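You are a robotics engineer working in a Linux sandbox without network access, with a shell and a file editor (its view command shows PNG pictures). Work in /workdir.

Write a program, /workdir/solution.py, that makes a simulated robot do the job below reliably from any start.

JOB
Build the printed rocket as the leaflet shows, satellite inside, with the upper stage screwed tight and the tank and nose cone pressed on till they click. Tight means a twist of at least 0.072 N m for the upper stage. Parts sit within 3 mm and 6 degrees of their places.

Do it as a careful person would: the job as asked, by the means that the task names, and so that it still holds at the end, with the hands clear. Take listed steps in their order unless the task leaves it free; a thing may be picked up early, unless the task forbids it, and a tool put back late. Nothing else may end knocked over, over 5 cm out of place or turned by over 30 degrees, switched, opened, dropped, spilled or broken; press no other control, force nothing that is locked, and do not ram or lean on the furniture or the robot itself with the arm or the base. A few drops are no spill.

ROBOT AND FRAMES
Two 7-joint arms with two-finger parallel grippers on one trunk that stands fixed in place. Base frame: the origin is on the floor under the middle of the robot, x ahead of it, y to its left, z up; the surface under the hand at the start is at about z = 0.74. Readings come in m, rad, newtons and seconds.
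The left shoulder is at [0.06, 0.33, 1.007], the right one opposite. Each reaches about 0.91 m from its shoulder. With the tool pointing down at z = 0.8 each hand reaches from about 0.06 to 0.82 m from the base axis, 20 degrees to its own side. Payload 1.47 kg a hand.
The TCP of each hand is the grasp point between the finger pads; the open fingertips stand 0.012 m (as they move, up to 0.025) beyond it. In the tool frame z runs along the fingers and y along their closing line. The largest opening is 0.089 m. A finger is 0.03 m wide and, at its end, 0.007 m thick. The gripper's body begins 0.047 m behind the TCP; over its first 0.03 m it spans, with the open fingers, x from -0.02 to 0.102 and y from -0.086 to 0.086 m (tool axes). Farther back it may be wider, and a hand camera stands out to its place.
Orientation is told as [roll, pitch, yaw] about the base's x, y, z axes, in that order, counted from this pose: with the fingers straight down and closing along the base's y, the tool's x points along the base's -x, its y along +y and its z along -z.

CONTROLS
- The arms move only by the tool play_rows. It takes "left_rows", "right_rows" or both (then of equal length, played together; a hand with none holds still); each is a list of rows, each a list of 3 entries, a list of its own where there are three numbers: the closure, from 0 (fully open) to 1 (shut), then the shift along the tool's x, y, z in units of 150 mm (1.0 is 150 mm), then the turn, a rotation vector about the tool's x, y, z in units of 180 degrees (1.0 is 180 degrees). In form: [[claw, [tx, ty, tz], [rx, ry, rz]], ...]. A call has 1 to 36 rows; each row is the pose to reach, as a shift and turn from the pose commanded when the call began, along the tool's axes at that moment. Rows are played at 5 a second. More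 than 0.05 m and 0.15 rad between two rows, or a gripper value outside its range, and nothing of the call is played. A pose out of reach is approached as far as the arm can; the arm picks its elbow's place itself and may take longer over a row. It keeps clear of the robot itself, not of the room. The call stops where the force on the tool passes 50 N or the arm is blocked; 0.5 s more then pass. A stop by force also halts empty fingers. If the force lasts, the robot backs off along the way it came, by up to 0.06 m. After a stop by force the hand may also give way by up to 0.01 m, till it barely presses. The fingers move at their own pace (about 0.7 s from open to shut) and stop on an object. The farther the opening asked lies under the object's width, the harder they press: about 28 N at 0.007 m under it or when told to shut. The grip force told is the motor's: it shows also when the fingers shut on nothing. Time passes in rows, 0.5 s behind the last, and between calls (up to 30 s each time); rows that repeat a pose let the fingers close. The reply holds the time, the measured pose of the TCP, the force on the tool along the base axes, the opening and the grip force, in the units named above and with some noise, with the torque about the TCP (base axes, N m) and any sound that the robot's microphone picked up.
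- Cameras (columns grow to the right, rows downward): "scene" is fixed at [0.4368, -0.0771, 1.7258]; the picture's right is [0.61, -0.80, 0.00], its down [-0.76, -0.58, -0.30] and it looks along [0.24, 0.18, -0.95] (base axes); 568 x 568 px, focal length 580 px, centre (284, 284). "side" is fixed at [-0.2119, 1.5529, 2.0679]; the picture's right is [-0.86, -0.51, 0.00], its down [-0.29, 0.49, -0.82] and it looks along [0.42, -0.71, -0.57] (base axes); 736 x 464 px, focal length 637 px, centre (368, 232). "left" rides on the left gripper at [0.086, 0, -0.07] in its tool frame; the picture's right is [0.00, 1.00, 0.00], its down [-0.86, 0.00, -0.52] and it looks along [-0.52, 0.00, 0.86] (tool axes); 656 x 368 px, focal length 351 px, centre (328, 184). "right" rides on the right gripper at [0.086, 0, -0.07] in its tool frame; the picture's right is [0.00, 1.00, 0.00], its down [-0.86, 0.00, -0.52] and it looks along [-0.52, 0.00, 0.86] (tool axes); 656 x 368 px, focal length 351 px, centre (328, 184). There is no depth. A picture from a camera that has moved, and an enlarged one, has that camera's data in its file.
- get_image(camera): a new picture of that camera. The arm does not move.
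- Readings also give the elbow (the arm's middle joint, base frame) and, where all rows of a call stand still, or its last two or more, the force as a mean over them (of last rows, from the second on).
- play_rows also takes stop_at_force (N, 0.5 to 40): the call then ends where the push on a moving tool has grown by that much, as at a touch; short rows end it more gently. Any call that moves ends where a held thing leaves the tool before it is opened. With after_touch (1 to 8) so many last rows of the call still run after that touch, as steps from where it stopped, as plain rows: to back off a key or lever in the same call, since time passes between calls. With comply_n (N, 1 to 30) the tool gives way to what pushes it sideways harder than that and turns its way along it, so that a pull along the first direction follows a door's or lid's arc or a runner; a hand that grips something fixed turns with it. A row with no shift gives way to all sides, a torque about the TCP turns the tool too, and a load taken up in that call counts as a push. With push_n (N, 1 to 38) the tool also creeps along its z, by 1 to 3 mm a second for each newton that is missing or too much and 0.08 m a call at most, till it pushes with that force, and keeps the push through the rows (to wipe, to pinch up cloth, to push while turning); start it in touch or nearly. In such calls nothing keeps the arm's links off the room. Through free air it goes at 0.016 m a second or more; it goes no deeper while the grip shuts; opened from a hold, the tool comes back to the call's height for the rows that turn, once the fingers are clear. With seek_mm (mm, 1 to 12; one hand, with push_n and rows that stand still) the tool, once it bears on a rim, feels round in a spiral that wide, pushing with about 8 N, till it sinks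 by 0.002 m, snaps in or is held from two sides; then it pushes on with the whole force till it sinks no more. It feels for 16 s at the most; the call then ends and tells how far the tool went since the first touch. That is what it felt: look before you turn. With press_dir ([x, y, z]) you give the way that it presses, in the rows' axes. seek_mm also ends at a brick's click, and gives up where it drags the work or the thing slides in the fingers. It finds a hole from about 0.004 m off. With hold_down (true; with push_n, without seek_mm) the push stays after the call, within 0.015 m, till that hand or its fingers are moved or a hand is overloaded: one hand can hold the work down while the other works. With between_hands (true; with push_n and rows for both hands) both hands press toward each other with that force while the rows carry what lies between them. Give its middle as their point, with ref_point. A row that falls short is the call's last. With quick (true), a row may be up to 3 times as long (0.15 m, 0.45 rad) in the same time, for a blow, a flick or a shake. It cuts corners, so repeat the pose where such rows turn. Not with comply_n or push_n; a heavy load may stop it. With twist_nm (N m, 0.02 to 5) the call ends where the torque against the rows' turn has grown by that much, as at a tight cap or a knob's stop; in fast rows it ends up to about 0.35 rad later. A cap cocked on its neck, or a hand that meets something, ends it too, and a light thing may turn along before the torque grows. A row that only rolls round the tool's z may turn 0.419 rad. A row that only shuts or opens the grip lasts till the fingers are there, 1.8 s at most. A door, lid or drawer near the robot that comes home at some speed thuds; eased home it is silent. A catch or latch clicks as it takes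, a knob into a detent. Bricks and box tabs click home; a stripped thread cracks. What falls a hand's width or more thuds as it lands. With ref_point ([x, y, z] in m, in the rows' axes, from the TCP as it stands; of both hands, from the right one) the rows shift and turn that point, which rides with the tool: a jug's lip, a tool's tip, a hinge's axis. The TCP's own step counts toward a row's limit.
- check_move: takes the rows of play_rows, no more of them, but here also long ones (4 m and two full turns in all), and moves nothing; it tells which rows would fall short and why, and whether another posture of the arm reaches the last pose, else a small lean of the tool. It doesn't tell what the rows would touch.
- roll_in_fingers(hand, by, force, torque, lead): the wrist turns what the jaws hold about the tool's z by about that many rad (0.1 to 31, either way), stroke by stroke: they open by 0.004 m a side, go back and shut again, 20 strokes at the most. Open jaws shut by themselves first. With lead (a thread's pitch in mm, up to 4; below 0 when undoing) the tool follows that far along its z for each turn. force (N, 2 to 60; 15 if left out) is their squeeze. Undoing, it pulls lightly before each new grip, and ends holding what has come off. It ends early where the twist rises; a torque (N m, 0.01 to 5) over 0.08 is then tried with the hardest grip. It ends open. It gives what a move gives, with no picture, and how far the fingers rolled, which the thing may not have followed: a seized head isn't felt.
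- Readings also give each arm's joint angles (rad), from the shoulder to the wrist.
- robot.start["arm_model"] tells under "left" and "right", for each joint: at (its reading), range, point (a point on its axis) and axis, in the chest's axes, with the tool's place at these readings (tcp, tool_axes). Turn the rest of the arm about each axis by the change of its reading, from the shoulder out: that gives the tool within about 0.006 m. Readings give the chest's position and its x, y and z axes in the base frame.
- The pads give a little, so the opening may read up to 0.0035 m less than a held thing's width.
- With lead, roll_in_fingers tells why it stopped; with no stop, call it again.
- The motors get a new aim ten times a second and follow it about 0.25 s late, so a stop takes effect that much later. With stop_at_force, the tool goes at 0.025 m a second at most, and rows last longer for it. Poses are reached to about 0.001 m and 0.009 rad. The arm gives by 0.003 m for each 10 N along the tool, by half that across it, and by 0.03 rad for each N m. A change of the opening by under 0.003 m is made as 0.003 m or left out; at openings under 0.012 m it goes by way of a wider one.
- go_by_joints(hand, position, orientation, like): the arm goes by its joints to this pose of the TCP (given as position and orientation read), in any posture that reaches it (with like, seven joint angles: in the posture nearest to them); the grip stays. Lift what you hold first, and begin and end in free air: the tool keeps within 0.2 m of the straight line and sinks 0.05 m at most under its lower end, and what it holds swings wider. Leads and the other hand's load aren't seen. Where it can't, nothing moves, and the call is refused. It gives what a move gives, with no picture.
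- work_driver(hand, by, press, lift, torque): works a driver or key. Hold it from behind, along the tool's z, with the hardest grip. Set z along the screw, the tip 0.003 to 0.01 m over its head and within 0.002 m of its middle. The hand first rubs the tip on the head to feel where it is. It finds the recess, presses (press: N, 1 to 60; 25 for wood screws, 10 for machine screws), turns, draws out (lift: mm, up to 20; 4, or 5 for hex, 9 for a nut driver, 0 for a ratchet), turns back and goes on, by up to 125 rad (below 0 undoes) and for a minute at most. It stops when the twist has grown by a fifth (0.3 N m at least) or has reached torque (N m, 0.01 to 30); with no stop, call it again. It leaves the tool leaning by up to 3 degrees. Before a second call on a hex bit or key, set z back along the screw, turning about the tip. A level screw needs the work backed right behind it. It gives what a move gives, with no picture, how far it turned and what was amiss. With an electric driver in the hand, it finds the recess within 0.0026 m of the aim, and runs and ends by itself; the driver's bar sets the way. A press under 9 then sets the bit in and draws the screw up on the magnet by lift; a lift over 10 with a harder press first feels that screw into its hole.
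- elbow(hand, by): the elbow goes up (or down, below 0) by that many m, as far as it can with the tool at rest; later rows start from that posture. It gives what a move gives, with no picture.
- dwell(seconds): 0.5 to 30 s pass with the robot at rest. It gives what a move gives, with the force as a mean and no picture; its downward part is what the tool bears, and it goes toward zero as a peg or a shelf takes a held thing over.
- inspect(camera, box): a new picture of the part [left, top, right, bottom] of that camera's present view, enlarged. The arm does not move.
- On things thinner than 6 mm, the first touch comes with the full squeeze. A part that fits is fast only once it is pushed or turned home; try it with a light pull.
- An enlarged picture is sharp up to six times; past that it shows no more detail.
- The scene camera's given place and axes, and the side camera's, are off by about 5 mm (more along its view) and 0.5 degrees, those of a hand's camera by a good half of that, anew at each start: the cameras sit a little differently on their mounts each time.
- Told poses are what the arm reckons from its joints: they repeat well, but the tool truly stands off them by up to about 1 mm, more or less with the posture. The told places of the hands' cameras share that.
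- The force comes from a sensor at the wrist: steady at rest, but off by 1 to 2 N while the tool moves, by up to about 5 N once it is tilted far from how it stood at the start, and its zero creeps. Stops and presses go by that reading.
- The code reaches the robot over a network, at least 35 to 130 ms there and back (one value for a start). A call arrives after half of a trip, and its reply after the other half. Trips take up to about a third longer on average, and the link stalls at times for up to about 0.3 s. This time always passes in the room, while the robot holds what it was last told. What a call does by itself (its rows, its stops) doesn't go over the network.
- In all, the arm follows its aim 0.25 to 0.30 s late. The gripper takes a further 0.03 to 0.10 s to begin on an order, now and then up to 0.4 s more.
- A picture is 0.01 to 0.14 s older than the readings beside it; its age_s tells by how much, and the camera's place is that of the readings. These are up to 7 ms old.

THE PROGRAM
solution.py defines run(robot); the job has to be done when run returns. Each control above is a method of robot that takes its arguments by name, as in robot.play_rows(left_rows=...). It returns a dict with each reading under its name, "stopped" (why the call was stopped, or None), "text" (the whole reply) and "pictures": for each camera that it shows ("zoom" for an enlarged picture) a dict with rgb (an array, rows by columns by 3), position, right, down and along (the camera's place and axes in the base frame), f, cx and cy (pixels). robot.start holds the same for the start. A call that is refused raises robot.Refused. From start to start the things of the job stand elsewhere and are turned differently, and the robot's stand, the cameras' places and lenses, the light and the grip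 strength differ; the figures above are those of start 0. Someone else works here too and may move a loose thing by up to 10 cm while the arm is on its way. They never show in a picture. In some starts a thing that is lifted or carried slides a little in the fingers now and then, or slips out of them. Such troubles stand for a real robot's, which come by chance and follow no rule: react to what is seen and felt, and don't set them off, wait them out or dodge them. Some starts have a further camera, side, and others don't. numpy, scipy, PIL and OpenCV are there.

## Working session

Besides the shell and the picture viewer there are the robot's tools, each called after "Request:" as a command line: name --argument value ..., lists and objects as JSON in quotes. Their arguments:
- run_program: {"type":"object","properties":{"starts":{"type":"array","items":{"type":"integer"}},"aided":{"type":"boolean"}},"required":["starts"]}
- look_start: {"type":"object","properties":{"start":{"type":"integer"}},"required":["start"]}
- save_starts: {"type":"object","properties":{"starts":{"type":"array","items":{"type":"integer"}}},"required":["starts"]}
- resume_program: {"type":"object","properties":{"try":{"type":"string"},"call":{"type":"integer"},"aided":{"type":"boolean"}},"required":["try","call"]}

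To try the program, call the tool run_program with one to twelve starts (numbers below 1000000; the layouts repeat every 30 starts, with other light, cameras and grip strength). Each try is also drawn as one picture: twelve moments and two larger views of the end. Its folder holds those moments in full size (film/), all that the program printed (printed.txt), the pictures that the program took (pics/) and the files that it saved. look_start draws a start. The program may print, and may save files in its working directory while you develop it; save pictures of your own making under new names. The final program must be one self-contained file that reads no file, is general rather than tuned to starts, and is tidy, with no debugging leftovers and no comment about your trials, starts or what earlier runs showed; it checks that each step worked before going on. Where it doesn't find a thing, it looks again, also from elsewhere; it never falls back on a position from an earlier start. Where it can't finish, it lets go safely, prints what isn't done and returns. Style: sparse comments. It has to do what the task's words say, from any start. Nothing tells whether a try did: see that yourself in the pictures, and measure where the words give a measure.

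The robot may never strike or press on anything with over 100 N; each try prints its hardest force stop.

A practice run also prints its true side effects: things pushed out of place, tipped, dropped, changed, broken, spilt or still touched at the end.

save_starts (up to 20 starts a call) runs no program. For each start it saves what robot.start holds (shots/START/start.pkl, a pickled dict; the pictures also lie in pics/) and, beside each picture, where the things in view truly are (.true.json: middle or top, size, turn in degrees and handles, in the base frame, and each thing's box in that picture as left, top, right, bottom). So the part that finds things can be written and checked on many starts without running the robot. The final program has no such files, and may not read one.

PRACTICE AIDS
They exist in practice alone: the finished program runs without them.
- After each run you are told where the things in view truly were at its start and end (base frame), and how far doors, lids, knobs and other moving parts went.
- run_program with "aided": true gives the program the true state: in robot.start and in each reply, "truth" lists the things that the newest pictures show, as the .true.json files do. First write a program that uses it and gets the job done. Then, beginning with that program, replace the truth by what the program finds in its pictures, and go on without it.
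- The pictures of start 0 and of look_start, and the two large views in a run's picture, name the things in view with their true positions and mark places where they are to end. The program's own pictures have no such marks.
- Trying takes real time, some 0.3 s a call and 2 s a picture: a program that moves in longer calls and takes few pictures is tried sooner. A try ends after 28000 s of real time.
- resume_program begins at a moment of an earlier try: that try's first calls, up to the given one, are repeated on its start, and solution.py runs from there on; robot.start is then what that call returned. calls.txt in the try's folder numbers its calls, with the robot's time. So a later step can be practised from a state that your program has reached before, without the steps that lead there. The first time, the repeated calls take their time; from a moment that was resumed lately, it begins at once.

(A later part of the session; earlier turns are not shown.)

```bash
cd /workdir && cat src/s6_job.py
```

```text
# ---------------------------------------------------------------- the workplace

SEARCH_ORDER = (TANK, CONE, FIN, SATELLITE, UPPER, BOOSTER, COLLAR)


def furnished(tray):
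    """A tray with its walls and, in the left one, the sockets for fins and boosters."""
    T = upright(tray.T @ turn(EZ, np.pi * (tray.T[0, 0] < 0)))
    return Thing(TRAY, T, mesh=FIN_TRAY if T[1, 3] > 0 else SECTION_TRAY)


class Workplace:
    """Knows what is where, and moves the hands among it."""

    def __init__(self, robot):
        readings = dict(robot.start)
        self.arms = [Arm(robot, readings, name) for name in ('left', 'right')]
        self.trays, self.loose, self.rocket, self.mounted = [], [], None, []
        self.back, self.site = 0.9, np.array([0.42, 0.0, TABLE])
        self.scene_offset, self.stale, self.misses = np.zeros(3), True, 0

    def other(self, arm):
        return self.arms[arm is self.arms[0]]

    def nearer_arm(self, point):
        return self.arms[int(point[1] < 0)]

    @property
    def things(self):
        return self.loose + [self.rocket] if self.rocket else self.loose

    def space(self, arm, without=None):
        things, other = [t for t in self.trays + self.things if t is not without], self.other(arm)
        load = [apply(other.held.T, other.load.mesh.points)] if other.load and without is None else []
        return Space(things, self.back, [apply(other.T, gripper_points(round(other.width / MM))), *load])

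    def around(self, thing):
        """The things that may hide a thing from a camera."""
        near = self.things + [arm.held for arm in self.arms if arm.load]
        return [(t.mesh, t.T) for t in near if 1e-6 < norm(t.middle - thing.middle) < 0.25]

    def floor(self, point):
        return float(floor_level(self.trays + self.things, point))

    # ------------------------------------------------------------ moving about

    def travel(self, arm, goal):
        path = route(arm, goal, self.space(arm))
        if path is None and arm.T[2, 3] < 1.0:
            arm.rise(0.1, stop_at_force=9)
            path = route(arm, goal, self.space(arm))
        if path is None:
            raise Setback('found no clear way')
        for q in path:
            if np.abs(q - arm.joints).max() < 0.3 and abs(q[2] - arm.joints[2]) < 0.1:
                reply = arm.glide(arm.chain.forward(q)[0])
            else:
                reply = arm.swing_to(q)
            if reply['stopped']:
                raise Setback(f'stopped on the way: {reply["stopped"]}')

    def park(self, arm):
        if not arm.parked:
            side = arm.chain.side
            self.travel(arm, next(arm.chain.postures(shift(0.33, 0.45 * side, 1.03) @ turn(EZ, -1.2 * side) @ DOWN)))
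            arm.parked = True

    def park_both(self):
        for arm in self.arms:
            self.park(arm)

    def view_from_above(self, point, distance, avoid, pitches):
        """Brings an empty hand's camera over a point, from a side other than those to avoid; returns the arm."""
        arm = self.nearer_arm(point)
        arm = self.other(arm) if arm.load else arm
        self.park(self.other(arm))
        space, options = self.space(arm), []
        for yaw, pitch in product(range(0, 360, 30), pitches):
            T = turn(EZ, yaw * DEG) @ DOWN @ turn(EY, pitch * DEG)
            camera = T @ arm.mount
            T[:3, 3] = point - distance * camera[:3, 2] - camera[:3, 3]
            q = next(arm.chain.postures(T), None)
            if q is not None and all(apart(T, U)[1] > 1.0 for U in avoid):
                options.append((np.abs(q - arm.joints).max() + 3 * abs(q[2]) - pitch / 16, q))
        for _, q in sorted(options, key=lambda option: option[0]):
            if space.gap(arm, q, arm.width) > 0.03:
                self.travel(arm, q)
                return arm
        return None

    def views_of(self, point, distance, sides=2, pitches=(16, 0)):
        """Pictures of a point from several sides, each taken when it is asked for."""
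        tried = []
        while len(tried) < sides and (arm := self.view_from_above(point, distance, tried, pitches)):
            tried.append(arm.T)
            yield arm.look()

    # ------------------------------------------------------------ finding things

    def scene(self, whole=None, point=None, radius=0.0):
        """The scene camera's picture, or a part of the whole one, enlarged."""
        if whole is None:
            picture = self.arms[0].call('get_image', camera='scene')['pictures']['scene']
        else:
            box = whole.window(point, radius)
            picture = self.arms[0].call('inspect', camera='scene', box=box)['pictures']['zoom']
        return View({**picture, 'position': picture['position'] + self.scene_offset})

    def missing(self):
        placed = [kind for kind, _ in self.mounted] + [t.kind for t in self.loose] + [arm.load for arm in self.arms]
        return {kind: KIT[kind] - placed.count(kind) for kind in SEARCH_ORDER if KIT[kind] > placed.count(kind)}

    def gather(self, view, point, radius):
        """Adds the missing parts that a picture shows around a point."""
        area = point[0] - radius, min(point[0] + radius, self.back + 0.01), point[1] - radius, point[1] + radius
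        self.loose += detect(view, self.missing(), area, self.floor, self.things)

    def survey(self):
        """Finds everything anew in the scene camera, with the arms out of its way."""
        self.park_both()
        whole, area = self.scene(), (0.25, 0.9, -0.55, 0.55)
        self.trays = [furnished(tray) for tray in detect(whole, {TRAY: 2}, area, lambda point: TABLE)] or self.trays
        if self.rocket is None:
            self.rocket = next(iter(detect(whole, {STAND: 1}, area, lambda point: TABLE)), None)
        if self.trays and not self.mounted:
            xs = np.concatenate([apply(t.T, t.mesh.vertices)[:, 0] for t in self.trays])
            self.back = max(xs.max(), self.rocket.T[0, 3] + 0.065 if self.rocket else 0)
            self.site[0] = np.clip(xs.min() - 0.115, 0.39, 0.47)
        self.loose, self.stale = [], False
        tiles = [self.site + (x, y, 0) for x, y in product((-0.02, 0.24), (0, 0.24, -0.24, 0.46, -0.46))]
        for point in [tray.middle for tray in self.trays] + tiles:
            if self.missing() and whole.shows(whole.project(point), -50):
                self.gather(self.scene(whole, point, 0.18), point, 0.14)

    def search(self, kind):
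        """Looks for the missing parts of a kind: with the scene camera, then with the hands' from two sides."""
        if self.stale:
            self.survey()
        places = sorted((t.middle for t in self.trays), key=lambda p: -p[1] if kind in (FIN, BOOSTER) else p[1])
        for place in places + [self.site + (x, y, 0) for x, y in product((0, 0.22), (0, 0.25, -0.25))]:
            views = self.views_of(place, 0.3)
            while kind in self.missing() and (view := next(views, None)):
                self.gather(view, place, 0.16)

    def refind(self, view, thing, reach, level=0.7, yaws=(0,)):
        """Brings a resting thing's pose up to date if a picture shows it near the known one."""
        others, T = self.around(thing), thing.T
        floor = TABLE if thing.kind is STAND else self.floor(thing.middle)
        if abs(apply(T, thing.mesh.vertices)[:, 2].min() - floor) < 8 * MM:
            T = swing(T[:3, 2], EZ) @ T if thing.tilt < 4 * DEG else T
            T = set_on(np.r_[thing.middle[:2], floor], thing.mesh, T)
        poses = [turned_about(thing.middle, turn(EZ, yaw * DEG), T) for yaw in yaws]
        for _, T in match(view, thing.mesh, poses, reach, view.stain(thing.kind), others)[:2]:
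            seen = settle(view, thing.kind, T, others, level, thing.mesh)
            if seen.quality > 0.5:
                thing.T, thing.quality = seen.T, seen.quality
                return True
        return False

    def examine(self, thing):
        """Measures a part from three sides, however it has fallen."""
        views = list(self.views_of(thing.middle, 0.21, 3, (0,)))
        if views:
            neighbours = [t for t in self.loose if t is not thing] + [Thing(kind, self.rocket.T @ T) for kind, T in self.mounted]
            T, quality = pose_from_all_sides(views, thing, neighbours, self.around(thing))
            if quality > 0.45:
                thing.T, thing.quality, thing.examined = T, quality, True
                self.look_round(views[-1], thing)
                return
        self.lose(thing)
        for view in views[:1]:
            self.gather(view, thing.middle, 0.12)
        raise Setback(f'the {thing.kind.name} is no longer where it was')

    def look_round(self, view, thing):
        """Brings what stands near a thing up to date."""
        for near in self.loose:
            if near is not thing and not near.examined and norm(near.middle - thing.middle) < 0.1 and view.share_seen(near) > 0.8:
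                self.refind(view, near, 12 * MM)
        for tray in self.trays:
            if view.share_seen(tray) > 0.25:
                tray.T = fit(view, tray.mesh, tray.T, (4, 4, 0.01, 0.01, 0.01, 0.7), others=self.around(tray), reach=7 * MM)

    def lose(self, thing):
        self.loose = [t for t in self.loose if t is not thing]
        self.rocket = None if thing is self.rocket else self.rocket
```

```bash
cd /workdir && cat src/s7_hands.py
```

```text
# ---------------------------------------------------------------- taking hold

class Hands(Workplace):
    """Picks, passes and carries. `usable(arm, G, width)` tells whether a grasp will do for what follows."""

    def room_for(self, thing):
        """The space round a thing; after a miss the fingers keep farther from its neighbours."""
        return Space([t for t in self.trays + self.things if t is not thing], self.back, slack=self.misses % 3 * 2.5 * MM)

    def plan_drag(self, arm, T, width, ways, space):
        """The first of a thing's ways along which the tool, set on it at T, has room; or None."""
        for way in ways:
            if all(space.hand_gaps(step @ T, width)[0] > 1.2 * MM for step in way) and arm.chain.reaches(T, way[-1] @ T) is not None:
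                return way
        return None

    def plan_pick(self, arm, thing, usable):
        """The arm, grasp and hovering posture for a thing; or None. Failing a good grasp, any will do, or a drag."""
        kind, space = thing.kind, self.room_for(thing)
        ways = lru_cache(None)(lambda: list(islice(slides(self.arms, thing, space), 12)))

        def passable(giver, G, width):
            return self.plan_pass(giver, kind, G, width, usable) is not None

        def movable(arm, G, width):
            return self.plan_drag(arm, thing.T @ G, width, ways(), space) is not None

        for poses, test in ((grasp_poses(*kind.holds), usable), (grasp_poses(*kind.passes), passable),
                            (grasp_poses(*kind.holds, *kind.passes), lambda *grasp: True), (list(drag_poses(thing)), movable)):
            for hand in (arm, self.other(arm)):
                if choice := choose_grasp(hand, thing, poses, space, test):
                    return hand, *choice
        return None

    def pick(self, thing, usable):
        """Grips a resting thing, after drawing it out of any corner, and lifts it clear; returns the arm."""
        arm, looked = self.nearer_arm(thing.middle), False
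        for _ in range(12):
            plan = self.plan_pick(arm, thing, usable)
            if plan is None and (thing.examined or thing.kind is STAND):
                break
            if plan is None:
                self.examine(thing)
                continue
            arm, grasp, q = plan
            distance, angle = apart(arm.chain.forward(q)[0], arm.T)
            if not looked or distance > 11 * MM or angle > 15 * DEG:
                self.park(self.other(arm))
                arm.set_width(grasp.opening)
                self.travel(arm, q)
                looked = self.look_closely(arm, thing)
            elif grasp.hold.point is None:
                self.drag(arm, thing, grasp)
                looked = False
            else:
                self.lose(thing)
                self.grip(arm, thing, grasp)
                return self.lift(arm)
        thing.examined = False
        raise Setback(f'found no way to take the {thing.kind.name}')

    def look_closely(self, arm, thing):
        """Measures a thing from the hovering pose; tells whether that did, or the hand went to look from elsewhere."""
        view, others = arm.look(), self.around(thing)
        if thing.examined:
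            thing.T = fit(view, thing.mesh, thing.T, (1.5, 1.5, 0.7, 1, 1, 1), others=others)
            sure = agreement(view, thing.mesh, thing.T, others).mean() > 0.4
        else:
            sure = self.refind(view, thing, 30 * MM, 0.7 if arm.calibrated else 4.0)
            sure &= thing.kind is STAND or thing.quality > (0.55 if thing.tilt < 0.1 or thing.kind is not FIN else 0.68)
        if sure:
            self.look_round(view, thing)
        elif thing.kind is STAND:
            self.lose(thing)
            raise Setback('the stand is no longer where it was')
        else:
            self.examine(thing)
        return sure

    def come_in(self, arm, target, force):
        """Moves along the fingers from the hovering pose, feeling for anything in the way; returns that pose."""
        hover = target @ shift(z=apply(inv(target), arm.T[:3, 3])[2])
        if apart(hover, arm.T)[0] > 2 * MM or apart(hover, arm.T)[1] > 2 * DEG:
            arm.glide(hover)
        arm.glide(target, step=force * MM, stop_at_force=force)
        return hover

    def drag(self, arm, thing, grasp):
        start, width, space = thing.T @ grasp.G, grasp.hold.width * MM, self.room_for(thing)
        way = self.plan_drag(arm, start, width, slides(self.arms, thing, space), space)
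        arm.set_width(width)
        self.come_in(arm, start @ shift(z=10 * MM), 3)
        arm.follow([step @ arm.aim for step in way], push_n=5, press_dir=list(-arm.T[2, :3]))
        arm.glide(arm.T @ shift(z=-0.06))
        thing.T, thing.examined = way[-1] @ thing.T, False
        if not self.refind(arm.look(), thing, 0.03, yaws=range(-30, 31, 10)):
            self.examine(thing)

    def grip(self, arm, thing, grasp):
        target = thing.T @ grasp.G
        if abs(arm.width - grasp.opening) > 3 * MM:
            arm.set_width(grasp.opening)
        hover = self.come_in(arm, target, 5)
        if apply(inv(target), arm.T[:3, 3])[2] > -3 * MM:
            arm.set_width(grasp.hold.shut * MM)
            if abs(arm.width - grasp.hold.width * MM) < min(4.5 * MM, 0.7 * grasp.hold.width * MM):
                off_centre = apply(inv(arm.T) @ thing.T, np.array(grasp.hold.point) * MM)[1]
                arm.load, arm.grip_width, self.misses = thing.kind, arm.width, 0
                arm.grasp = inv(thing.T) @ arm.T @ shift(y=off_centre)
                return
            arm.set_width(grasp.opening)
        arm.glide(hover)
        self.misses += 1
        raise Setback(f'missed the {thing.kind.name}')

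    def lift(self, arm):
        held, space = arm.held, self.space(arm)
        height = next((h for h in np.arange(0.02, 0.09, 0.01) if space.load_gap(held.mesh, shift(z=h) @ held.T) > 12 * MM), 0.09)
        if arm.rise(height, step=5 * MM, stop_at_force=30 if held.kind is STAND else 8)['stopped']:
            self.release(arm)
            raise Setback(f'the {held.kind.name} is stuck')
        return arm

    def release(self, arm):
        arm.load = None
        if arm.width < arm.grip_width + 8 * MM:
            arm.set_width(arm.grip_width + 12 * MM)
        arm.glide(arm.aim @ shift(z=-0.05))

    def measure_load(self, arm, view):
        """Finds how the load sits in the fingers, where it may have slid, swung or rolled."""
        held, pinch = arm.held, arm.T @ shift(z=fingertip(arm.width) - 5 * MM)
        others = self.around(held)

        def slid(xs, zs, pitches):
            return [pinch @ shift(x * MM, 0, z * MM) @ turn(EY, pitch * DEG) @ inv(pinch) @ held.T
                    for x, z, pitch in product(xs, zs, pitches)]

        def better(best, guesses, spread=(5, 0.5, 5, 1, 8, 3), reach=2.5 * MM, penalty=0.05):
            poses = [fit(view, held.mesh, guess, spread, pinch[:3, :3], others, reach) for guess in guesses]
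            return max([best] + [(agreement(view, held.mesh, T, others).mean() - penalty, T) for T in poses],
                       key=lambda pair: pair[0])

        best = better((0, held.T), [held.T], (0.4, 0.4, 0.4, 0.5, 1, 1), 1.5 * MM, 0)
        best = better(best, slid((0, -3, 3), (0, 3.5), (0, -6, 6)))
        if best[0] < 0.6:
            best = better(best, slid((0, -7, 7), (0, 7, 12), (0, -14, 14, -28, 28)))
        if held.kind in (TANK, BOOSTER):
            best = better(best, [best_spin(view, held.kind, T, others) for T in (best[1], held.T)])
        quality, T = best
        if quality < 0.4:
            raise Setback(f'cannot see how the {held.kind.name} sits in the fingers')
        if not held.kind.period:
            T = pose(T[:3, 3]) @ swing(held.T[:3, 2], T[:3, 2]) @ pose(axes=held.T[:3, :3])
        arm.grasp = inv(T) @ arm.T
        return quality

    # ------------------------------------------------------------ from hand to hand

    def plan_pass(self, giver, kind, G, width, usable):
        """A posture in which a part held with grasp G points its top at the other hand, or None."""
        taker, side = self.other(giver), giver.chain.side
        room = Space(self.trays + self.things, self.back)
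        half = angle_between(G[:3, 2], -EZ) / 2
        tool = max((turn(EX, -side * half) @ turn(EZ, a * DEG) @ DOWN for a in range(0, 360, 30)),
                   key=lambda T: 0.02 * T[0, 0] - side * (T @ inv(G))[1, 2])
        spots = [(0.16, 0, 0.14), (0.16, 0, 0.19), (0.11, 0, 0.26), (0, 0, 0.33)]
        for spot, lean in product(spots, (20, 0)):
            T = pose(self.site + spot) @ turn(EY, -lean * DEG) @ tool
            thing, q = Thing(kind, T @ inv(G)), giver.chain.reaches(T, T @ shift(z=-0.05))
            if q is None or min(room.gap(giver, q, width), room.load_gap(kind.mesh, thing.T)) < 0.025:
                continue
            space = Space(room.things, self.back, [apply(T, gripper_points(round(width / MM)))])
            if choose_grasp(taker, thing, grasp_poses(*kind.holds), space, usable, -thing.T[:3, 2]):
                return q
        return None

    def pass_over(self, giver, usable):
        """Lets the other hand take the load by its top; returns that arm."""
        taker, kind = self.other(giver), giver.load
        self.measure_load(giver, giver.look(giver.held.middle, 0.05))
        q = self.plan_pass(giver, kind, giver.grasp, giver.grip_width, usable)
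        if q is None:
            self.put_aside(giver)
            raise Setback(f'the {kind.name} has to be taken anew')
        self.travel(giver, q)
        self.measure_load(giver, giver.look(giver.held.middle, 0.05))
        thing = giver.held
        for looks in range(4):
            choice = choose_grasp(taker, thing, grasp_poses(*kind.holds), self.space(taker, thing), usable, -thing.T[:3, 2])
            if choice is None:
                raise Setback(f'found no way to take the {kind.name} over')
            grasp, q = choice
            distance, angle = apart(taker.chain.forward(q)[0], taker.T)
            if looks and distance < 15 * MM and angle < 15 * DEG:
                break
            taker.set_width(grasp.opening)
            self.travel(taker, q)
            view, fingers = taker.look(), [(finger_mesh(round(giver.width / MM)), giver.T)]
            thing.T = fit(view, kind.mesh, thing.T, (2, 2, 2, 2, 2, 4), others=fingers)
            if kind is TANK:
                thing.T = fit(view, kind.mesh, best_spin(view, kind, thing.T, fingers), (1, 1, 1, 1, 1, 4), others=fingers)
            giver.grasp = inv(thing.T) @ giver.T
        self.grip(taker, thing, grasp)
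        self.release(giver)
        self.park(giver)
        return taker

    # ------------------------------------------------------------ carrying

    def reachable_places(self, arm, G, width, places, hover, space):
        """Those places where the hand has room, each with its cost and the posture that hovers over it."""
        for place in places:
            T = place @ G
            gap, height = space.hand_gaps(T, width + 12 * MM)
            q = arm.chain.reaches(place @ hover @ G, T) if gap > 1 * MM and height > -1.5 * MM else None
            if q is not None:
                yield (np.abs(q - arm.joints).max() + 3 * abs(q[2]) + 3 * ramp(abs(q[6]), 2.2, 3) + 20 * MM / gap), place, q

    def carry(self, arm, places, hover):
        """Lets the load hover over the most convenient of several places; returns that place."""
        self.park(self.other(arm))
        options = list(self.reachable_places(arm, arm.grasp, arm.grip_width, places, hover, self.space(arm)))
        if not options:
            raise Setback(f'cannot reach a place for the {arm.load.name}')
        _, place, q = min(options, key=lambda option: option[0])
        self.travel(arm, q)
        return place

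    def set_down(self, arm, points, yaws=range(0, 360, 30)):
        """Sets the load down on the first free one of several points.

        It is set upright if it is held so, else as it hangs; a fin that hangs on edge is leaned, to lie down.
        """
        kind, space = arm.load, self.space(arm)
        lean = turn(EX, 30 * DEG * (arm.grip_width < 0.01))
        rest = np.eye(4) if arm.grasp[2, 2] < -0.7 else lean @ DOWN @ inv(arm.grasp)
        free = [p for p in points if space.tree.query(p + EZ * 0.015)[0] > kind.mesh.radius + 0.015]
        places = [set_on(p, kind.mesh, turn(EZ, yaw * DEG) @ rest) for p in free[:1] for yaw in yaws]
        places = [shift(z=max(0, -space.hand_gaps(T @ arm.grasp, arm.grip_width)[1])) @ T for T in places]
        place = self.carry(arm, places, pose(0.02 * rest[2, :3]))
        arm.glide(shift(z=-8 * MM) @ place @ arm.grasp, step=2 * MM, stop_at_force=8 if kind is STAND else 3)
        thing = arm.held
        self.release(arm)
        return thing

    def put_aside(self, arm):
        points = [self.site + (x, arm.chain.side * y, 0) for y, x in product((0.2, 0.28, 0.36), (0, -0.06))]
        thing = self.set_down(arm, points)
        if thing.kind is STAND:
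            self.rocket = thing
        else:
            self.loose.append(thing)
```

```bash
cd /workdir && cat src/s8_job.py src/s9_run.py; cat dev/xd.py; cat dev/tail.py
```

```text
# ---------------------------------------------------------------- the job

TIGHT = 0.072
TRIES = 12


class Job(Hands):
    def __init__(self, robot):
        super().__init__(robot)
        self.seat, self.fastened, self.rocket_moved, self.attempt = None, False, False, 0

    # ------------------------------------------------------------ the stand

    def prepare(self):
        self.survey()
        self.locate_stand()
        if norm(self.rocket.T[:3, 3] - self.site) > 0.05:
            self.draw_stand_near()
        for arm in sorted(self.arms, key=lambda arm: arm.parked):
            if not arm.calibrated:
                self.calibrate(arm)
        self.park_both()
        seen = Thing(STAND, self.rocket.T)
        if self.refind(self.scene(self.scene(), seen.middle, 0.15), seen, 0.04, level=4):
            self.correct_scene(self.rocket.middle - seen.middle)

    def correct_scene(self, error):
        """Shifts the scene camera, and all that it has found, by its error as seen on the stand."""
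        if norm(error) < 0.04:
            error = error * (1, 1, 0)
            self.scene_offset += error
            self.back += error[0]
            for thing in self.trays + self.loose:
                thing.T = pose(error) @ thing.T

    def locate_stand(self):
        """Measures the stand with a hand's camera, after searching for it if the scene camera saw none."""
        for place in [self.site + (x, y, 0) for y, x in product((0, 0.2, -0.2), (0.2, 0))] if self.rocket is None else ():
            views = self.views_of(place, 0.35)
            while self.rocket is None and (view := next(views, None)):
                self.rocket = next(iter(detect(view, {STAND: 1}, (0.25, self.back, -0.55, 0.55), lambda point: TABLE)), None)
        if self.rocket is None:
            raise Setback('found no stand')
        rough = self.rocket.middle
        if not any(self.refind(view, self.rocket, 0.045, level=4) for view in self.views_of(rough, 0.22, 1)):
            self.lose(self.rocket)
            raise Setback('the stand is no longer where it was')
        self.correct_scene(self.rocket.middle - rough)

    def draw_stand_near(self):
        """Sets the stand where both hands reach it from above, turned so that the wrist can face every slot."""
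        arm = self.pick(self.rocket, lambda arm, G, width: True)
        yaw = bearing(self.site - self.arms[0].chain.shoulder) / DEG
        points = [self.site + (x, y, 0) for x, y in product((0, -0.04), (0, 0.04, -0.04, 0.08, -0.08))]
        self.rocket = self.set_down(arm, points, (yaw - 90, yaw + 90))

    def calibrate(self, arm):
        """Finds where the hand's camera really sits, by looking at the stand from three sides."""
        self.park(self.other(arm))
        views, sightings = [], []
        top = self.rocket.T[:3, 3] + EZ * 0.135
        outward = bearing(top - arm.chain.shoulder) + np.pi
        postures = [next(arm.chain.postures(pose(top) @ turn(EZ, outward + a) @ DOWN)) for a in (-1.75, 0, 1.75)]
        if arm.width < 0.07:
            arm.set_width(OPEN)
        for q in sorted(postures, key=lambda q: -np.sign(arm.joints[6]) * q[6]):
            self.travel(arm, q)
            views.append(arm.look())
            if not self.refind(views[-1], self.rocket, 0.015, level=5):
                self.lose(self.rocket)
                raise Setback('the stand is no longer where it was')
            sightings.append(self.rocket.T)
        arm.correction, arm.calibrated = mount_error(views, sightings), True
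        self.rocket.T = upright(views[-1].T @ arm.correction @ inv(views[-1].T) @ sightings[-1])

    def relocate_rocket(self):
        for arm in self.arms:
            if not arm.parked:
                arm.rise(0.1)
                self.park(arm)
        yaws = range(-44, 45, 4)
        self.refind(self.scene(self.scene(), self.rocket.middle, 0.25), self.rocket, 0.13, 3, yaws)
        if not any(self.refind(view, self.rocket, 0.13, 1, yaws) for view in self.views_of(self.rocket.middle, 0.32)):
            raise Setback('found no rocket')
        self.rocket_moved = False

    # ------------------------------------------------------------ one part

    def fetch(self, step):
        """Gets the step's part into a hand that can set it in its place; returns the arm."""
        places, space = [self.rocket.T @ seat for seat in step.seats], Space([self.rocket], 9)

        def usable(arm, G, width):
            return G[2, 2] < -0.7 and any(self.reachable_places(arm, G, width, places, hover_over(step), space))

        arm = next((arm for arm in self.arms if arm.load), None)
        if arm is None:
            if step.kind in self.missing():
                self.search(step.kind)
            parts = sorted((t for t in self.loose if t.kind is step.kind),
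                           key=lambda t: (t.tilt > 0.2, norm(t.middle - self.rocket.middle)))
            if not parts:
                raise Setback(f'found no {step.kind.name}')
            arm = self.pick(parts[self.attempt // 2 % len(parts)], usable)
        return arm if usable(arm, arm.grasp, arm.grip_width) else self.pass_over(arm, usable)

    def measure_rocket(self, view):
        mesh, others = self.rocket.mesh, self.around(self.rocket)
        T = fit(view, mesh, upright(self.rocket.T), (3, 3, 0.5, 0.15, 0.15, 2), others=others, reach=3 * MM)
        if agreement(view, mesh, T, others).mean() > 0.5:
            self.rocket.T = T
        elif not self.refind(view, self.rocket, 0.015, yaws=range(-12, 13, 4)):
            self.rocket_moved = True
            raise Setback('the rocket is no longer where it was')

    def sight(self, arm, step):
        """Measures the load and the rocket in one picture, so that the camera's errors cancel."""
        mouth = apply(self.rocket.T @ self.seat, (0, 0, step.entry * MM))
        view = arm.look((arm.held.middle + mouth) / 2, 0.05)
        self.measure_load(arm, view)
        self.measure_rocket(view)

    def height(self, arm):
        """How far the load stands above its seat, in mm."""
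        return (inv(self.rocket.T @ self.seat) @ arm.held.T)[2, 3] / MM

    def align(self, arm, offset):
        return arm.glide(self.rocket.T @ self.seat @ offset @ arm.grasp, step=3 * MM, stop_at_force=3)

    def feel_down(self, arm, step, force):
        """Lowers the load toward its place; tells whether it came to bear on something."""
        return bool(arm.rise((step.rest - 6 - self.height(arm)) * MM, step=MM, stop_at_force=force)['stopped'])

    def withdraw(self, arm, step):
        arm.rise((step.clear + 10 - self.height(arm)) * MM, step=4 * MM, stop_at_force=9)

    def insert(self, arm, step):
        """Lowers the load into its place, feeling round for the opening where it bears on the rim."""
        for _ in range(3):
            self.sight(arm, step)
            if apart(arm.held.T, self.rocket.T @ self.seat)[1] > 4 * DEG:
                self.carry(arm, [self.rocket.T @ self.seat], hover_over(step))
                self.sight(arm, step)
            for height in sorted({step.clear, step.entry}, reverse=True):
                self.align(arm, shift(z=(height + 4) * MM))
            bears = self.feel_down(arm, step, 3)
            if self.height(arm) > max(step.entry - 7, step.rest + 2):
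                arm.glide(arm.aim, rest=2, push_n=5, seek_mm=3, press_dir=list(-arm.T[2, :3]))
            if step.rest + 2 < self.height(arm) < step.entry - 7:
                bears = self.feel_down(arm, step, 8)
            if bears and abs(self.height(arm) - step.rest) < 4.5:
                return
            self.withdraw(arm, step)
        raise Setback(f'the {step.kind.name} does not go in')

    def press(self, arm, step):
        """Pushes harder each time until the part clicks, or is fast against a light pull."""
        for force in (14, 21, 28, 35):
            if not arm.clicked:
                arm.rise(-(force * 0.4 + 5) * MM, step=MM, stop_at_force=force)
        if not arm.clicked and not arm.rise(6 * MM, step=0.5 * MM, stop_at_force=4)['stopped']:
            self.withdraw(arm, step)
            raise Setback(f'the {step.kind.name} does not click')

    def screw(self, arm):
        """Rolls the upper stage down its thread until the twist is twice what tight asks for."""
        arm.load = None
        for _ in range(3):
            reply = arm.call('roll_in_fingers', hand=arm.name, by=5 * np.pi, force=15, torque=2 * TIGHT, lead=3)
            arm.aim, arm.claw = arm.T, 1 - arm.width / OPEN
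            if 'twist' in (reply['stopped'] or ''):
                return
        self.release(arm)
        raise Setback('the upper stage does not tighten')

    def see_on_seat(self, view, part, step):
        """Brings a part's pose up to date if a picture shows it in its place, or stuck on the way there."""
        self.measure_rocket(view)
        place, others, seen = self.rocket.T @ self.seat, self.around(part), []
        for height, spread in product(range(0, step.entry + 3, 4), ((0.7, 0.7, 1.5, 1, 1, 2.5), (2, 2, 3, 10, 10, 3))):
            T = fit(view, part.mesh, shift(z=height * MM) @ place, spread, others=others)
            seen.append((agreement(view, part.mesh, T, others).mean() - 0.05 * bool(seen), T))
            if seen[0][0] > 0.65:
                break
        quality, T = max(seen, key=lambda pair: pair[0])
        if quality > 0.45:
            part.T, part.quality = T, quality
        return quality > 0.45

    def in_place(self, step, arm=None):
        """Looks whether the part sits in its place, from other sides too if it does not seem to."""
        part = Thing(step.kind, self.rocket.T @ self.seat)
        self.loose.append(part)
        try:
            for view in chain([arm.look(part.middle, 0.06)] if arm else [], self.views_of(part.middle, 0.2)):
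                if self.see_on_seat(view, part, step) and (self.fastened or not step.rest):
                    error = inv(self.rocket.T @ self.seat) @ part.T
                    if norm(apply(error, part.mesh.middle) - part.mesh.middle) < 2.5 * MM and error[2, 2] > np.cos(5 * DEG):
                        part.quality = 0
                        return True
            return False
        finally:
            if not part.quality:
                self.lose(part)

    def mount(self, step):
        if self.rocket_moved:
            self.relocate_rocket()
        if not (self.seat is not None and step.kind in self.missing() and self.in_place(step)):
            arm = self.fetch(step)
            self.seat, self.fastened, arm.clicked = None, False, False
            place = self.carry(arm, [self.rocket.T @ seat for seat in step.seats], hover_over(step))
            self.seat = inv(self.rocket.T) @ place
            self.insert(arm, step)
            if step.kind is UPPER:
                self.screw(arm)
            elif step.rest:
                self.press(arm, step)
            self.fastened = True
            self.release(arm)
            if not self.in_place(step, arm):
                raise Setback(f'the {step.kind.name} does not sit in its place')
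        self.mounted.append((step.kind, self.seat))
        self.rocket.mesh, self.seat = self.rocket.mesh.joined(step.kind.mesh, self.seat), None

    # ------------------------------------------------------------ the whole

    def recover(self, put_down):
        """Backs the hands away from whatever they are close to."""
        self.stale = True
        for arm in self.arms:
            arm.load = arm.load if arm.holding else None
            if not arm.parked and self.space(arm).gap(arm, arm.joints, arm.width) < 5 * MM:
                arm.glide(arm.T @ shift(z=-0.04), step=5 * MM, stop_at_force=9)
        for arm in self.arms:
            if arm.load and (put_down or arm.load is STAND):
                self.put_aside(arm)

    def persist(self, task, *arguments):
        """Tries a task until it works; a part that fails twice running is put down and taken anew."""
        for attempt in range(TRIES):
            self.attempt = attempt
            try:
                if attempt:
                    self.recover(put_down=attempt % 3 == 2)
                task(*arguments)
                return True
            except Setback as setback:
                print(f'Setback: {setback}.')
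        return False

    def leave(self):
        self.recover(put_down=True)
        self.park_both()
def run(robot):
    job = Job(robot)
    if job.persist(job.prepare):
        all(job.persist(job.mount, step) for step in STEPS)
    job.persist(job.leave)
    left = [step.kind.name for step in STEPS[len(job.mounted):]]
    print(f'Not done: {", ".join(left)}.' if left else 'The rocket is built.')
# stress: lets go of some parts on the way to the rocket
_carry = Job.carry
def carry(self, arm, places, hover):
    if 'rng' not in _D:
        _D['rng'] = np.random.default_rng(int(abs(arm.robot.start['left_position'][0]) * 1e4) + SEED)
        _D['drop'] = list(_D['rng'].choice(DROPS, NDROP, replace=False))
        log('will drop', _D['drop'])
    rng = _D['rng']
    if arm.load.name in _D['drop'] and norm(arm.T[:2, 3] - self.rocket.T[:2, 3]) > 0.1 and arm.T[2, 2] < -0.85 and _D.get('last') != len(self.mounted):
        _D['drop'].remove(arm.load.name); _D['last'] = len(self.mounted)
        self.park(self.other(arm))
        options = list(self.reachable_places(arm, arm.grasp, arm.grip_width, places, hover, self.space(arm)))
        _, place, q = min(options, key=lambda option: option[0])
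        path = [arm.joints] + route(arm, q, self.space(arm))
        k = int(np.argmax([norm(b - a) for a, b in zip(path, path[1:])]))
        for p in path[1:k + 1]: arm.swing_to(p)
        f = rng.choice([0.02, rng.uniform(0.02, 0.3), rng.uniform(0.02, 0.3), rng.uniform(0.3, 0.85)])
        arm.swing_to(path[k] * (1 - f) + path[k + 1] * f)
        log('DROP', arm.load.name, f'{f:.2f}', show(arm.held.T))
        d = arm.T[:3, :3].T @ np.r_[rng.normal(0, 0.008, 2), 0.003] / 0.15
        arm.claw = 1 - (arm.width + 0.012) / OPEN; arm.load = None
        arm.call('play_rows', **{f'{arm.name}_rows': [[arm.claw, list(d * i), [0, 0, 0]] for i in (1, 2, 3)]}); arm.aim = arm.T
        raise Setback('dropped on purpose')
    return _carry(self, arm, places, hover)
Job.carry = carry
SEED, NDROP, DROPS = 1, 4, ['fin'] * 4
del STEPS[4:]
# ---- debug tail
import pickle, time, functools, os
from PIL import Image
np.set_printoptions(precision=2, suppress=True, linewidth=220)
_D = dict(n=0, t=0.0, v=0, view=None, job=None)
def show(T):
    return f"{np.round(T[:3,3]*1e3,1)}{np.round(Rotation.from_matrix(T[:3,:3]).as_euler('ZYZ' if abs(T[2,2])<.97 else 'xyz',degrees=True),1)}"
def log(*a): print(f"[{_D['n']} {_D['t']:.0f}s]", *a, file=open('log.txt', 'a'))
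def trace(*a): print(f"[{_D['n']}]", *a, file=open('trace.txt', 'a'))
def overlay(view, items, others=()):
    im = np.ascontiguousarray((255*np.clip((view.rgb-4)/255*1.2,0,1)**.7).astype('uint8'))
    for it in items:
        mesh, T = it[:2]
        pts, n, _ = view.outline(mesh, T, 35, others)
        if not len(pts): continue
        px = view.project(apply(T, pts)); slack = max(.7, .25*MM*view.scale(apply(T, mesh.middle)))
        off, clear = view.edges(px, n, slack)
        for p, o, c in zip(px, off, clear):
            cv2.circle(im, tuple(np.round(p*16).astype(int)), 7, (0,255,0) if abs(o)<slack and c>.2 else (255,0,255), -1, cv2.LINE_AA, 4)
        if len(it) > 2: cv2.putText(im, it[2], tuple(px.mean(0).astype(int)), 0, .4, (0,255,255))
    return im
def note(view, items, others=()):
    if not hasattr(view, 'items'): view.items = []
    view.items += items
    Image.fromarray(overlay(view, view.items, others)).save(f'o{view.id:03d}.png')
_call = Arm.call
def call(self, control, **k):
    r = _call(self, control, **k)
    _D['n'] += 1
    _D['t'] = r.get('time', _D['t'])
    extra = [l for l in r['text'].split('\n') if l.strip() and not l.startswith(('time', 'left_', 'right_', 'chest')) and 'joints allow' not in l]
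    if control not in ('get_image', 'inspect'):
        o = {a: b for a, b in k.items() if 'rows' not in a and a not in ('position', 'orientation', 'like', 'hand')}
        extra = [e for e in extra if e != r['stopped']]
        line = f"    {_D['n']} {_D['t']:.1f} {self.name[0]} {control[:4]} {o or ''} {show(self.T @ DOWN)} w{self.width*1e3:.1f} F{self.reading('ft_force')} q{self.joints} {(r['stopped'] or '')[:90]} {extra or ''}"
        open('trace.txt', 'a').write(line + '\n')
        if (extra and not any('first touch' in e for e in extra)) or (r['stopped'] and 'as much as was asked' not in r['stopped'] and 'sank and bears' not in r['stopped']): log('   ', control, (r['stopped'] or '')[:150], str(extra)[:300])
    return r
Arm.call = call
_vinit = View.__init__
def vinit(self, picture, *a, **k):
    _vinit(self, picture, *a, **k)
    self.id = _D['n']; _D['view'] = self
    j = _D['job']
    if j: pickle.dump(dict(picture=dict(picture), args=a[:1], arms=[(x.T, x.width, x.load and x.load.name, x.grasp) for x in j.arms], things=[(t.kind.name, t.T) for t in j.trays + j.things], mounted=[(k.name, T) for k, T in j.mounted]), open(f'v{self.id:03d}.pkl', 'wb'))
View.__init__ = vinit
_jinit = Job.__init__
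def jinit(self, robot):
    _jinit(self, robot); _D['job'] = self
Job.__init__ = jinit
_identify, _detect = identify, detect
def identify(view, kind, *a):
    r = _identify(view, kind, *a); _D.setdefault('sc', []).append(f'{kind.name[:3]}{r[0]:.2f}'); return r
def detect(view, *a):
    t = time.process_time(); _D['sc'] = []; r = _detect(view, *a)
    log('detect', f'{time.process_time()-t:.1f}s', *[f'{x.kind.name[:3]}{x.quality:.2f}' for x in r]); open('trace.txt', 'a').write(' '.join(_D['sc']) + '\n')
    for x in r: open('trace.txt', 'a').write(f'      {x.kind.name} {x.quality:.2f} {np.round(x.middle*1e3,1)} {show(x.T)}\n')
    note(view, [(x.mesh, x.T, x.kind.name[:3]) for x in r]); return r
_refind = Job.refind
def refind(self, view, thing, *a, **k):
    m, T = thing.middle, thing.T
    r = _refind(self, view, thing, *a, **k)
    trace('refind', thing.kind.name, r and f'{thing.quality:.2f} moved {(thing.middle-m)*1e3} {apart(T,thing.T)[1]/DEG:.1f} {show(thing.T)}')
    if not r: log('refind failed', thing.kind.name)
    note(view, [(thing.mesh, thing.T)], self.around(thing)); return r
Job.refind = refind
_ml = Job.measure_load
def measure_load(self, arm, view, *a, **k):
    G = arm.grasp; r = _ml(self, arm, view, *a, **k); d = to_twist(inv(arm.grasp) @ G)
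    trace('load', arm.load.name, f'{r:.2f}', 'slid', (apply(inv(arm.grasp), arm.load.mesh.middle) - apply(inv(G), arm.load.mesh.middle))*1e3, d[3:]/DEG)
    note(view, [(arm.held.mesh, arm.held.T)], self.around(arm.held)); return r
Job.measure_load = measure_load
_me = mount_error
def mount_error(*a):
    r = _me(*a); t = to_twist(r); log('mount', t[:3]*1e3, t[3:]/DEG, *[show(v.T @ r @ inv(v.T) @ T) for v, T in zip(*a)]); return r

KINDS = {k.name: k for k in [STAND, TRAY, *KIT]}
def save(j, **more):
    st = dict(n=_D['n'], t=_D['t'], trays=[t.T for t in j.trays], loose=[(t.kind.name, t.T) for t in j.loose], rocket=j.rocket and j.rocket.T,
              mounted=[(k.name, T) for k, T in j.mounted], back=j.back, off=j.scene_offset, more=more, extra={k: getattr(j, k) for k in ('site', 'stale', 'seat', 'fastened', 'rocket_moved')}, readings={k: v for k, v in j.arms[0].readings.items() if k not in ('pictures', 'truth')},
              arms=[{k: (v.name if k == 'load' and v else v) for k, v in vars(a).items() if k not in ('robot', 'readings', 'chain', 'lens')} for a in j.arms],
              lens=[(a.lens.f, a.lens.centre, a.lens.size) for a in j.arms])
    pickle.dump(st, open(f"s{_D['n']:03d}.pkl", 'wb'))
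def restore(robot):
    import base64
    st = pickle.loads(base64.b64decode(STATE))
    pics = {n: dict(position=np.zeros(3), right=EX, down=EY, along=EZ, f=f, cx=c[0] + .5, cy=c[1] + .5, rgb=np.zeros((*sz[::-1], 3))) for n, (f, c, sz) in zip(('left', 'right'), st['lens'])}
    robot.start = {**st['readings'], 'pictures': pics}
    j = Job(robot); _D['n'], _D['t'] = st['n'], st['t']
    j.trays = [furnished(Thing(TRAY, T)) for T in st['trays']]; j.loose = [Thing(KINDS[k], T) for k, T in st['loose']]
    j.mounted = [(KINDS[k], T) for k, T in st['mounted']]; j.back, j.scene_offset = st['back'], st['off']
    if st['rocket'] is not None:
        j.rocket = Thing(STAND, st['rocket'])
        for k, T in j.mounted: j.rocket.mesh = j.rocket.mesh.joined(k.mesh, T)
    for a, d in zip(j.arms, st['arms']):
        vars(a).update(d); a.load = a.load and KINDS[a.load]
    vars(j).update(st.get('extra', {}))
    return j, st['more']
_mr = Job.measure_rocket
def measure_rocket(self, view):
    T = self.rocket.T
    try: _mr(self, view)
    finally:
        o = self.around(self.rocket)
        trace('rocket', f'{agreement(view, self.rocket.mesh, self.rocket.T, o).mean():.2f}', 'moved', show(inv(T) @ self.rocket.T))
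        note(view, [(self.rocket.mesh, self.rocket.T)], o + [(self.rocket.mesh, self.rocket.T)])
Job.measure_rocket = measure_rocket
_sos = Job.see_on_seat
def see_on_seat(self, view, part, step):
    r = _sos(self, view, part, step)
    e = inv(self.rocket.T @ self.seat) @ part.T
    log('seat', part.kind.name, r, f'{part.quality:.2f}', (apply(e, part.mesh.middle) - part.mesh.middle) * 1e3, f'{angle_between(e[:3,2],EZ)/DEG:.1f}')
    note(view, [(part.mesh, part.T)], self.around(part) + [(self.rocket.mesh, self.rocket.T), (part.mesh, part.T)]); return r
Job.see_on_seat = see_on_seat
_fd = Job.feel_down
def feel_down(self, arm, step, force):
    trace('before', show(inv(self.rocket.T @ self.seat) @ arm.held.T))
    r = _fd(self, arm, step, force)
    trace('felt', r, show(inv(self.rocket.T @ self.seat) @ arm.held.T), 'F', arm.reading('ft_force'))
    _D.setdefault('h', []).append(round(self.height(arm), 1)); return r
Job.feel_down = feel_down
_mount = Job.mount
def mount(self, step):
    save(self); _D['h'] = []
    _mount(self, step)
    log('MOUNTED', step.kind.name, *_D['h'])
Job.mount = mount
_po = Job.pass_over
def pass_over(self, giver, usable):
    save(self); r = _po(self, giver, usable); log('passed', r.load.name, show(r.grasp)); return r
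Job.pass_over = pass_over
_grip = Job.grip
def grip(self, arm, thing, grasp):
    trace('grip', thing.kind.name, show(thing.T), 'G', show(grasp.G), f'{grasp.opening*1e3:.0f}')
    if self.other(arm).load and _D['view']: note(_D['view'], [(thing.mesh, thing.T)])
    _grip(self, arm, thing, grasp)
Job.grip = grip
_sinit = Setback.__init__
def sinit(self, *a): _sinit(self, *a); log('!!', str(a[0])[:200])
Setback.__init__ = sinit

_cs = Job.correct_scene
def correct_scene(self, e): log('scene error', e*1e3); _cs(self, e)
Job.correct_scene = correct_scene
_ins = Job.insert
def insert(self, arm, step):
    _ins(self, arm, step); _D['h'].append(f'-> {self.height(arm):.1f}')
Job.insert = insert
_pfas = pose_from_all_sides
def pose_from_all_sides(views, thing, neighbours, others):
    T, q = _pfas(views, thing, neighbours, others)
    log('EXAMINE', thing.kind.name, f'{q:.2f}', [v.id for v in views], np.round(apply(T, thing.mesh.middle) * 1e3, 1), show(T))
    for v in views: note(v, [(thing.mesh, T)], others)
    return T, q
_drag = Job.drag
def drag(self, arm, thing, grasp):
    save(self); T = thing.T; m = thing.mesh.middle
    _drag(self, arm, thing, grasp)
    log('DRAG', thing.kind.name, f'tilt {angle_between((T @ grasp.G)[:3, 2], -EZ)/DEG:.0f} got', (thing.middle - apply(T, m)) * 1e3, f'{apart(T, thing.T)[1]/DEG:.0f}')
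Job.drag = drag
```

```bash
cd /workdir && cat runs/030_start10/log.txt | cut -c1-220 | tail -50; ls runs/030_start10 | head -100 | tr '\n' ' '
```

```text
[3 11s] detect 1.5s tra0.75 tra0.57
[3 11s] detect 0.6s sta0.83
[4 11s] detect 4.1s tan0.82 nos0.70 sat0.82 upp0.68 col0.74
[5 11s] detect 7.7s fin0.79 fin0.75 fin0.73 fin0.71 boo0.69 boo0.71
[7 29s] scene error [ 3.67  2.7  -6.  ]
[13 39s] will drop [np.str_('fin'), np.str_('fin'), np.str_('fin'), np.str_('fin')]
[26 61s] mount [-1.94  1.03 -1.93] [0.29 0.16 0.13] [390.9  -2.  740. ][-0.2  0.2 45.2] [390.8  -1.6 739.8][-0.   0.  45.2] [390.7  -2.  740.2][-0.3  0.  45.2]
[33 76s] mount [-2.45 -3.75  3.57] [-0.21 -0.07 -0.  ] [389.8  -1.1 739.9][ 0.  -0.1 45.1] [389.9  -1.2 739.9][-0.  -0.2 45. ] [389.6  -1.2 740.2][ 0.1 -0.1 44.9]
[36 82s] scene error [-1.9   1.78 -6.48]
[43 96s] DROP fin 0.02 [577.5 241.4 776.4][ -0.1  -0.1 -93.5]
[44 97s] !! dropped on purpose
[46 99s] detect 2.1s tra0.79 tra0.57
[47 99s] detect 5.3s tan0.83 nos0.59 sat0.81 upp0.67 col0.74
[48 99s] detect 11.5s fin0.79 fin0.77 fin0.74 fin0.73 boo0.69 boo0.71
[63 149s] seat fin True 0.63 [-1.11  0.18  2.67] 0.5
[65 153s] seat fin True 0.77 [-0.18  0.22  0.21] 0.2
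[65 153s] MOUNTED fin 2.0 -> 2.0
[73 170s] DROP fin 0.14 [637.2 195.2 840.9][   0.1   -0.6 -101.8]
[74 172s] !! dropped on purpose
[76 175s] detect 2.3s tra0.77 tra0.56
[77 175s] detect 5.2s tan0.83 nos0.60 sat0.83 upp0.67 col0.75
[78 175s] detect 9.4s fin0.73 fin0.72 fin0.72 boo0.67 boo0.69
[93 222s] seat fin True 0.64 [0.02 0.06 0.13] 0.5
[93 222s] MOUNTED fin 0.3 -> 0.3
[102 241s] DROP fin 0.13 [643.6 274.6 815.9][ -0.   -0.5 -89.4]
[103 242s] !! dropped on purpose
[105 244s] detect 2.3s tra0.77 tra0.62
[106 244s] detect 5.2s tan0.82 nos0.69 sat0.82 upp0.68 col0.74
[107 244s] detect 7.8s fin0.80 fin0.54 boo0.69 boo0.69
[129 311s] passed fin [28.6  0.  46.4][-179.8   -0.1  180. ]
[139 332s] seat fin True 0.67 [-0.    0.22  0.6 ] 0.4
[139 332s] MOUNTED fin 36.3 1.9 -> 1.9
[148 350s] !! missed the fin
[150 353s] detect 2.4s tra0.77 tra0.68
[151 353s] detect 5.1s tan0.84 nos0.60 sat0.82 upp0.67 col0.72
[152 353s] detect 5.8s fin0.76 boo0.71 boo0.70
[161 378s] EXAMINE fin 0.89 [157, 159, 161] [608.5 271.1 747.6] [636.1 288.3 748.3][165.7  89.6  88. ]
[170 397s] !! found no way to take the fin over
[183 418s] !! found no way to take the fin over
[188 430s] !! the fin has to be taken anew
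[197 442s] !! found no way to take the fin over
[210 465s] !! found no way to take the fin over
[213 470s] !! found no way to take the fin over
[225 491s] passed fin [28.5  0.  46.4][-179.8    0.2  179.9]
[234 520s] seat fin True 0.60 [-2.04  0.06  3.95] 1.8
[236 524s] seat fin True 0.75 [ 0.01  0.16 -0.09] 1.1
[236 524s] MOUNTED fin 47.1 2.1 -> 2.1
calls.txt film film.png log.txt o003.png o004.png o005.png o007.png o010.png o022.png o024.png o026.png o029.png o031.png o033.png o036.png o039.png o046.png o047.png o048.png o051.png o056.png o058.png o063.png o065.png o068.png o076.png o077.png o078.png o081.png o088.png o093.png o097.png o105.png o106.png o107.png o110.png o113.png o118.png o120.png o123.png o133.png o139.png o143.png o150.png o151.png o152.png o155.png o157.png o159.png o161.png o168.png o170.png o177.png o181.png o183.png o184.png o191.png o195.png o197.png o204.png o208.png o210.png o211.png o213.png o214.png o216.png o219.png o227.png o234.png o236.png pics printed.txt s036.pkl s044.pkl s065.pkl s074.pkl s093.pkl s103.pkl s117.pkl s139.pkl s148.pkl s167.pkl s174.pkl s180.pkl s183.pkl s188.pkl s194.pkl s201.pkl s207.pkl s210.pkl s213.pkl solution.py trace.txt v003.pkl v004.pkl v005.pkl v007.pkl v010.pkl v022.pkl 
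```

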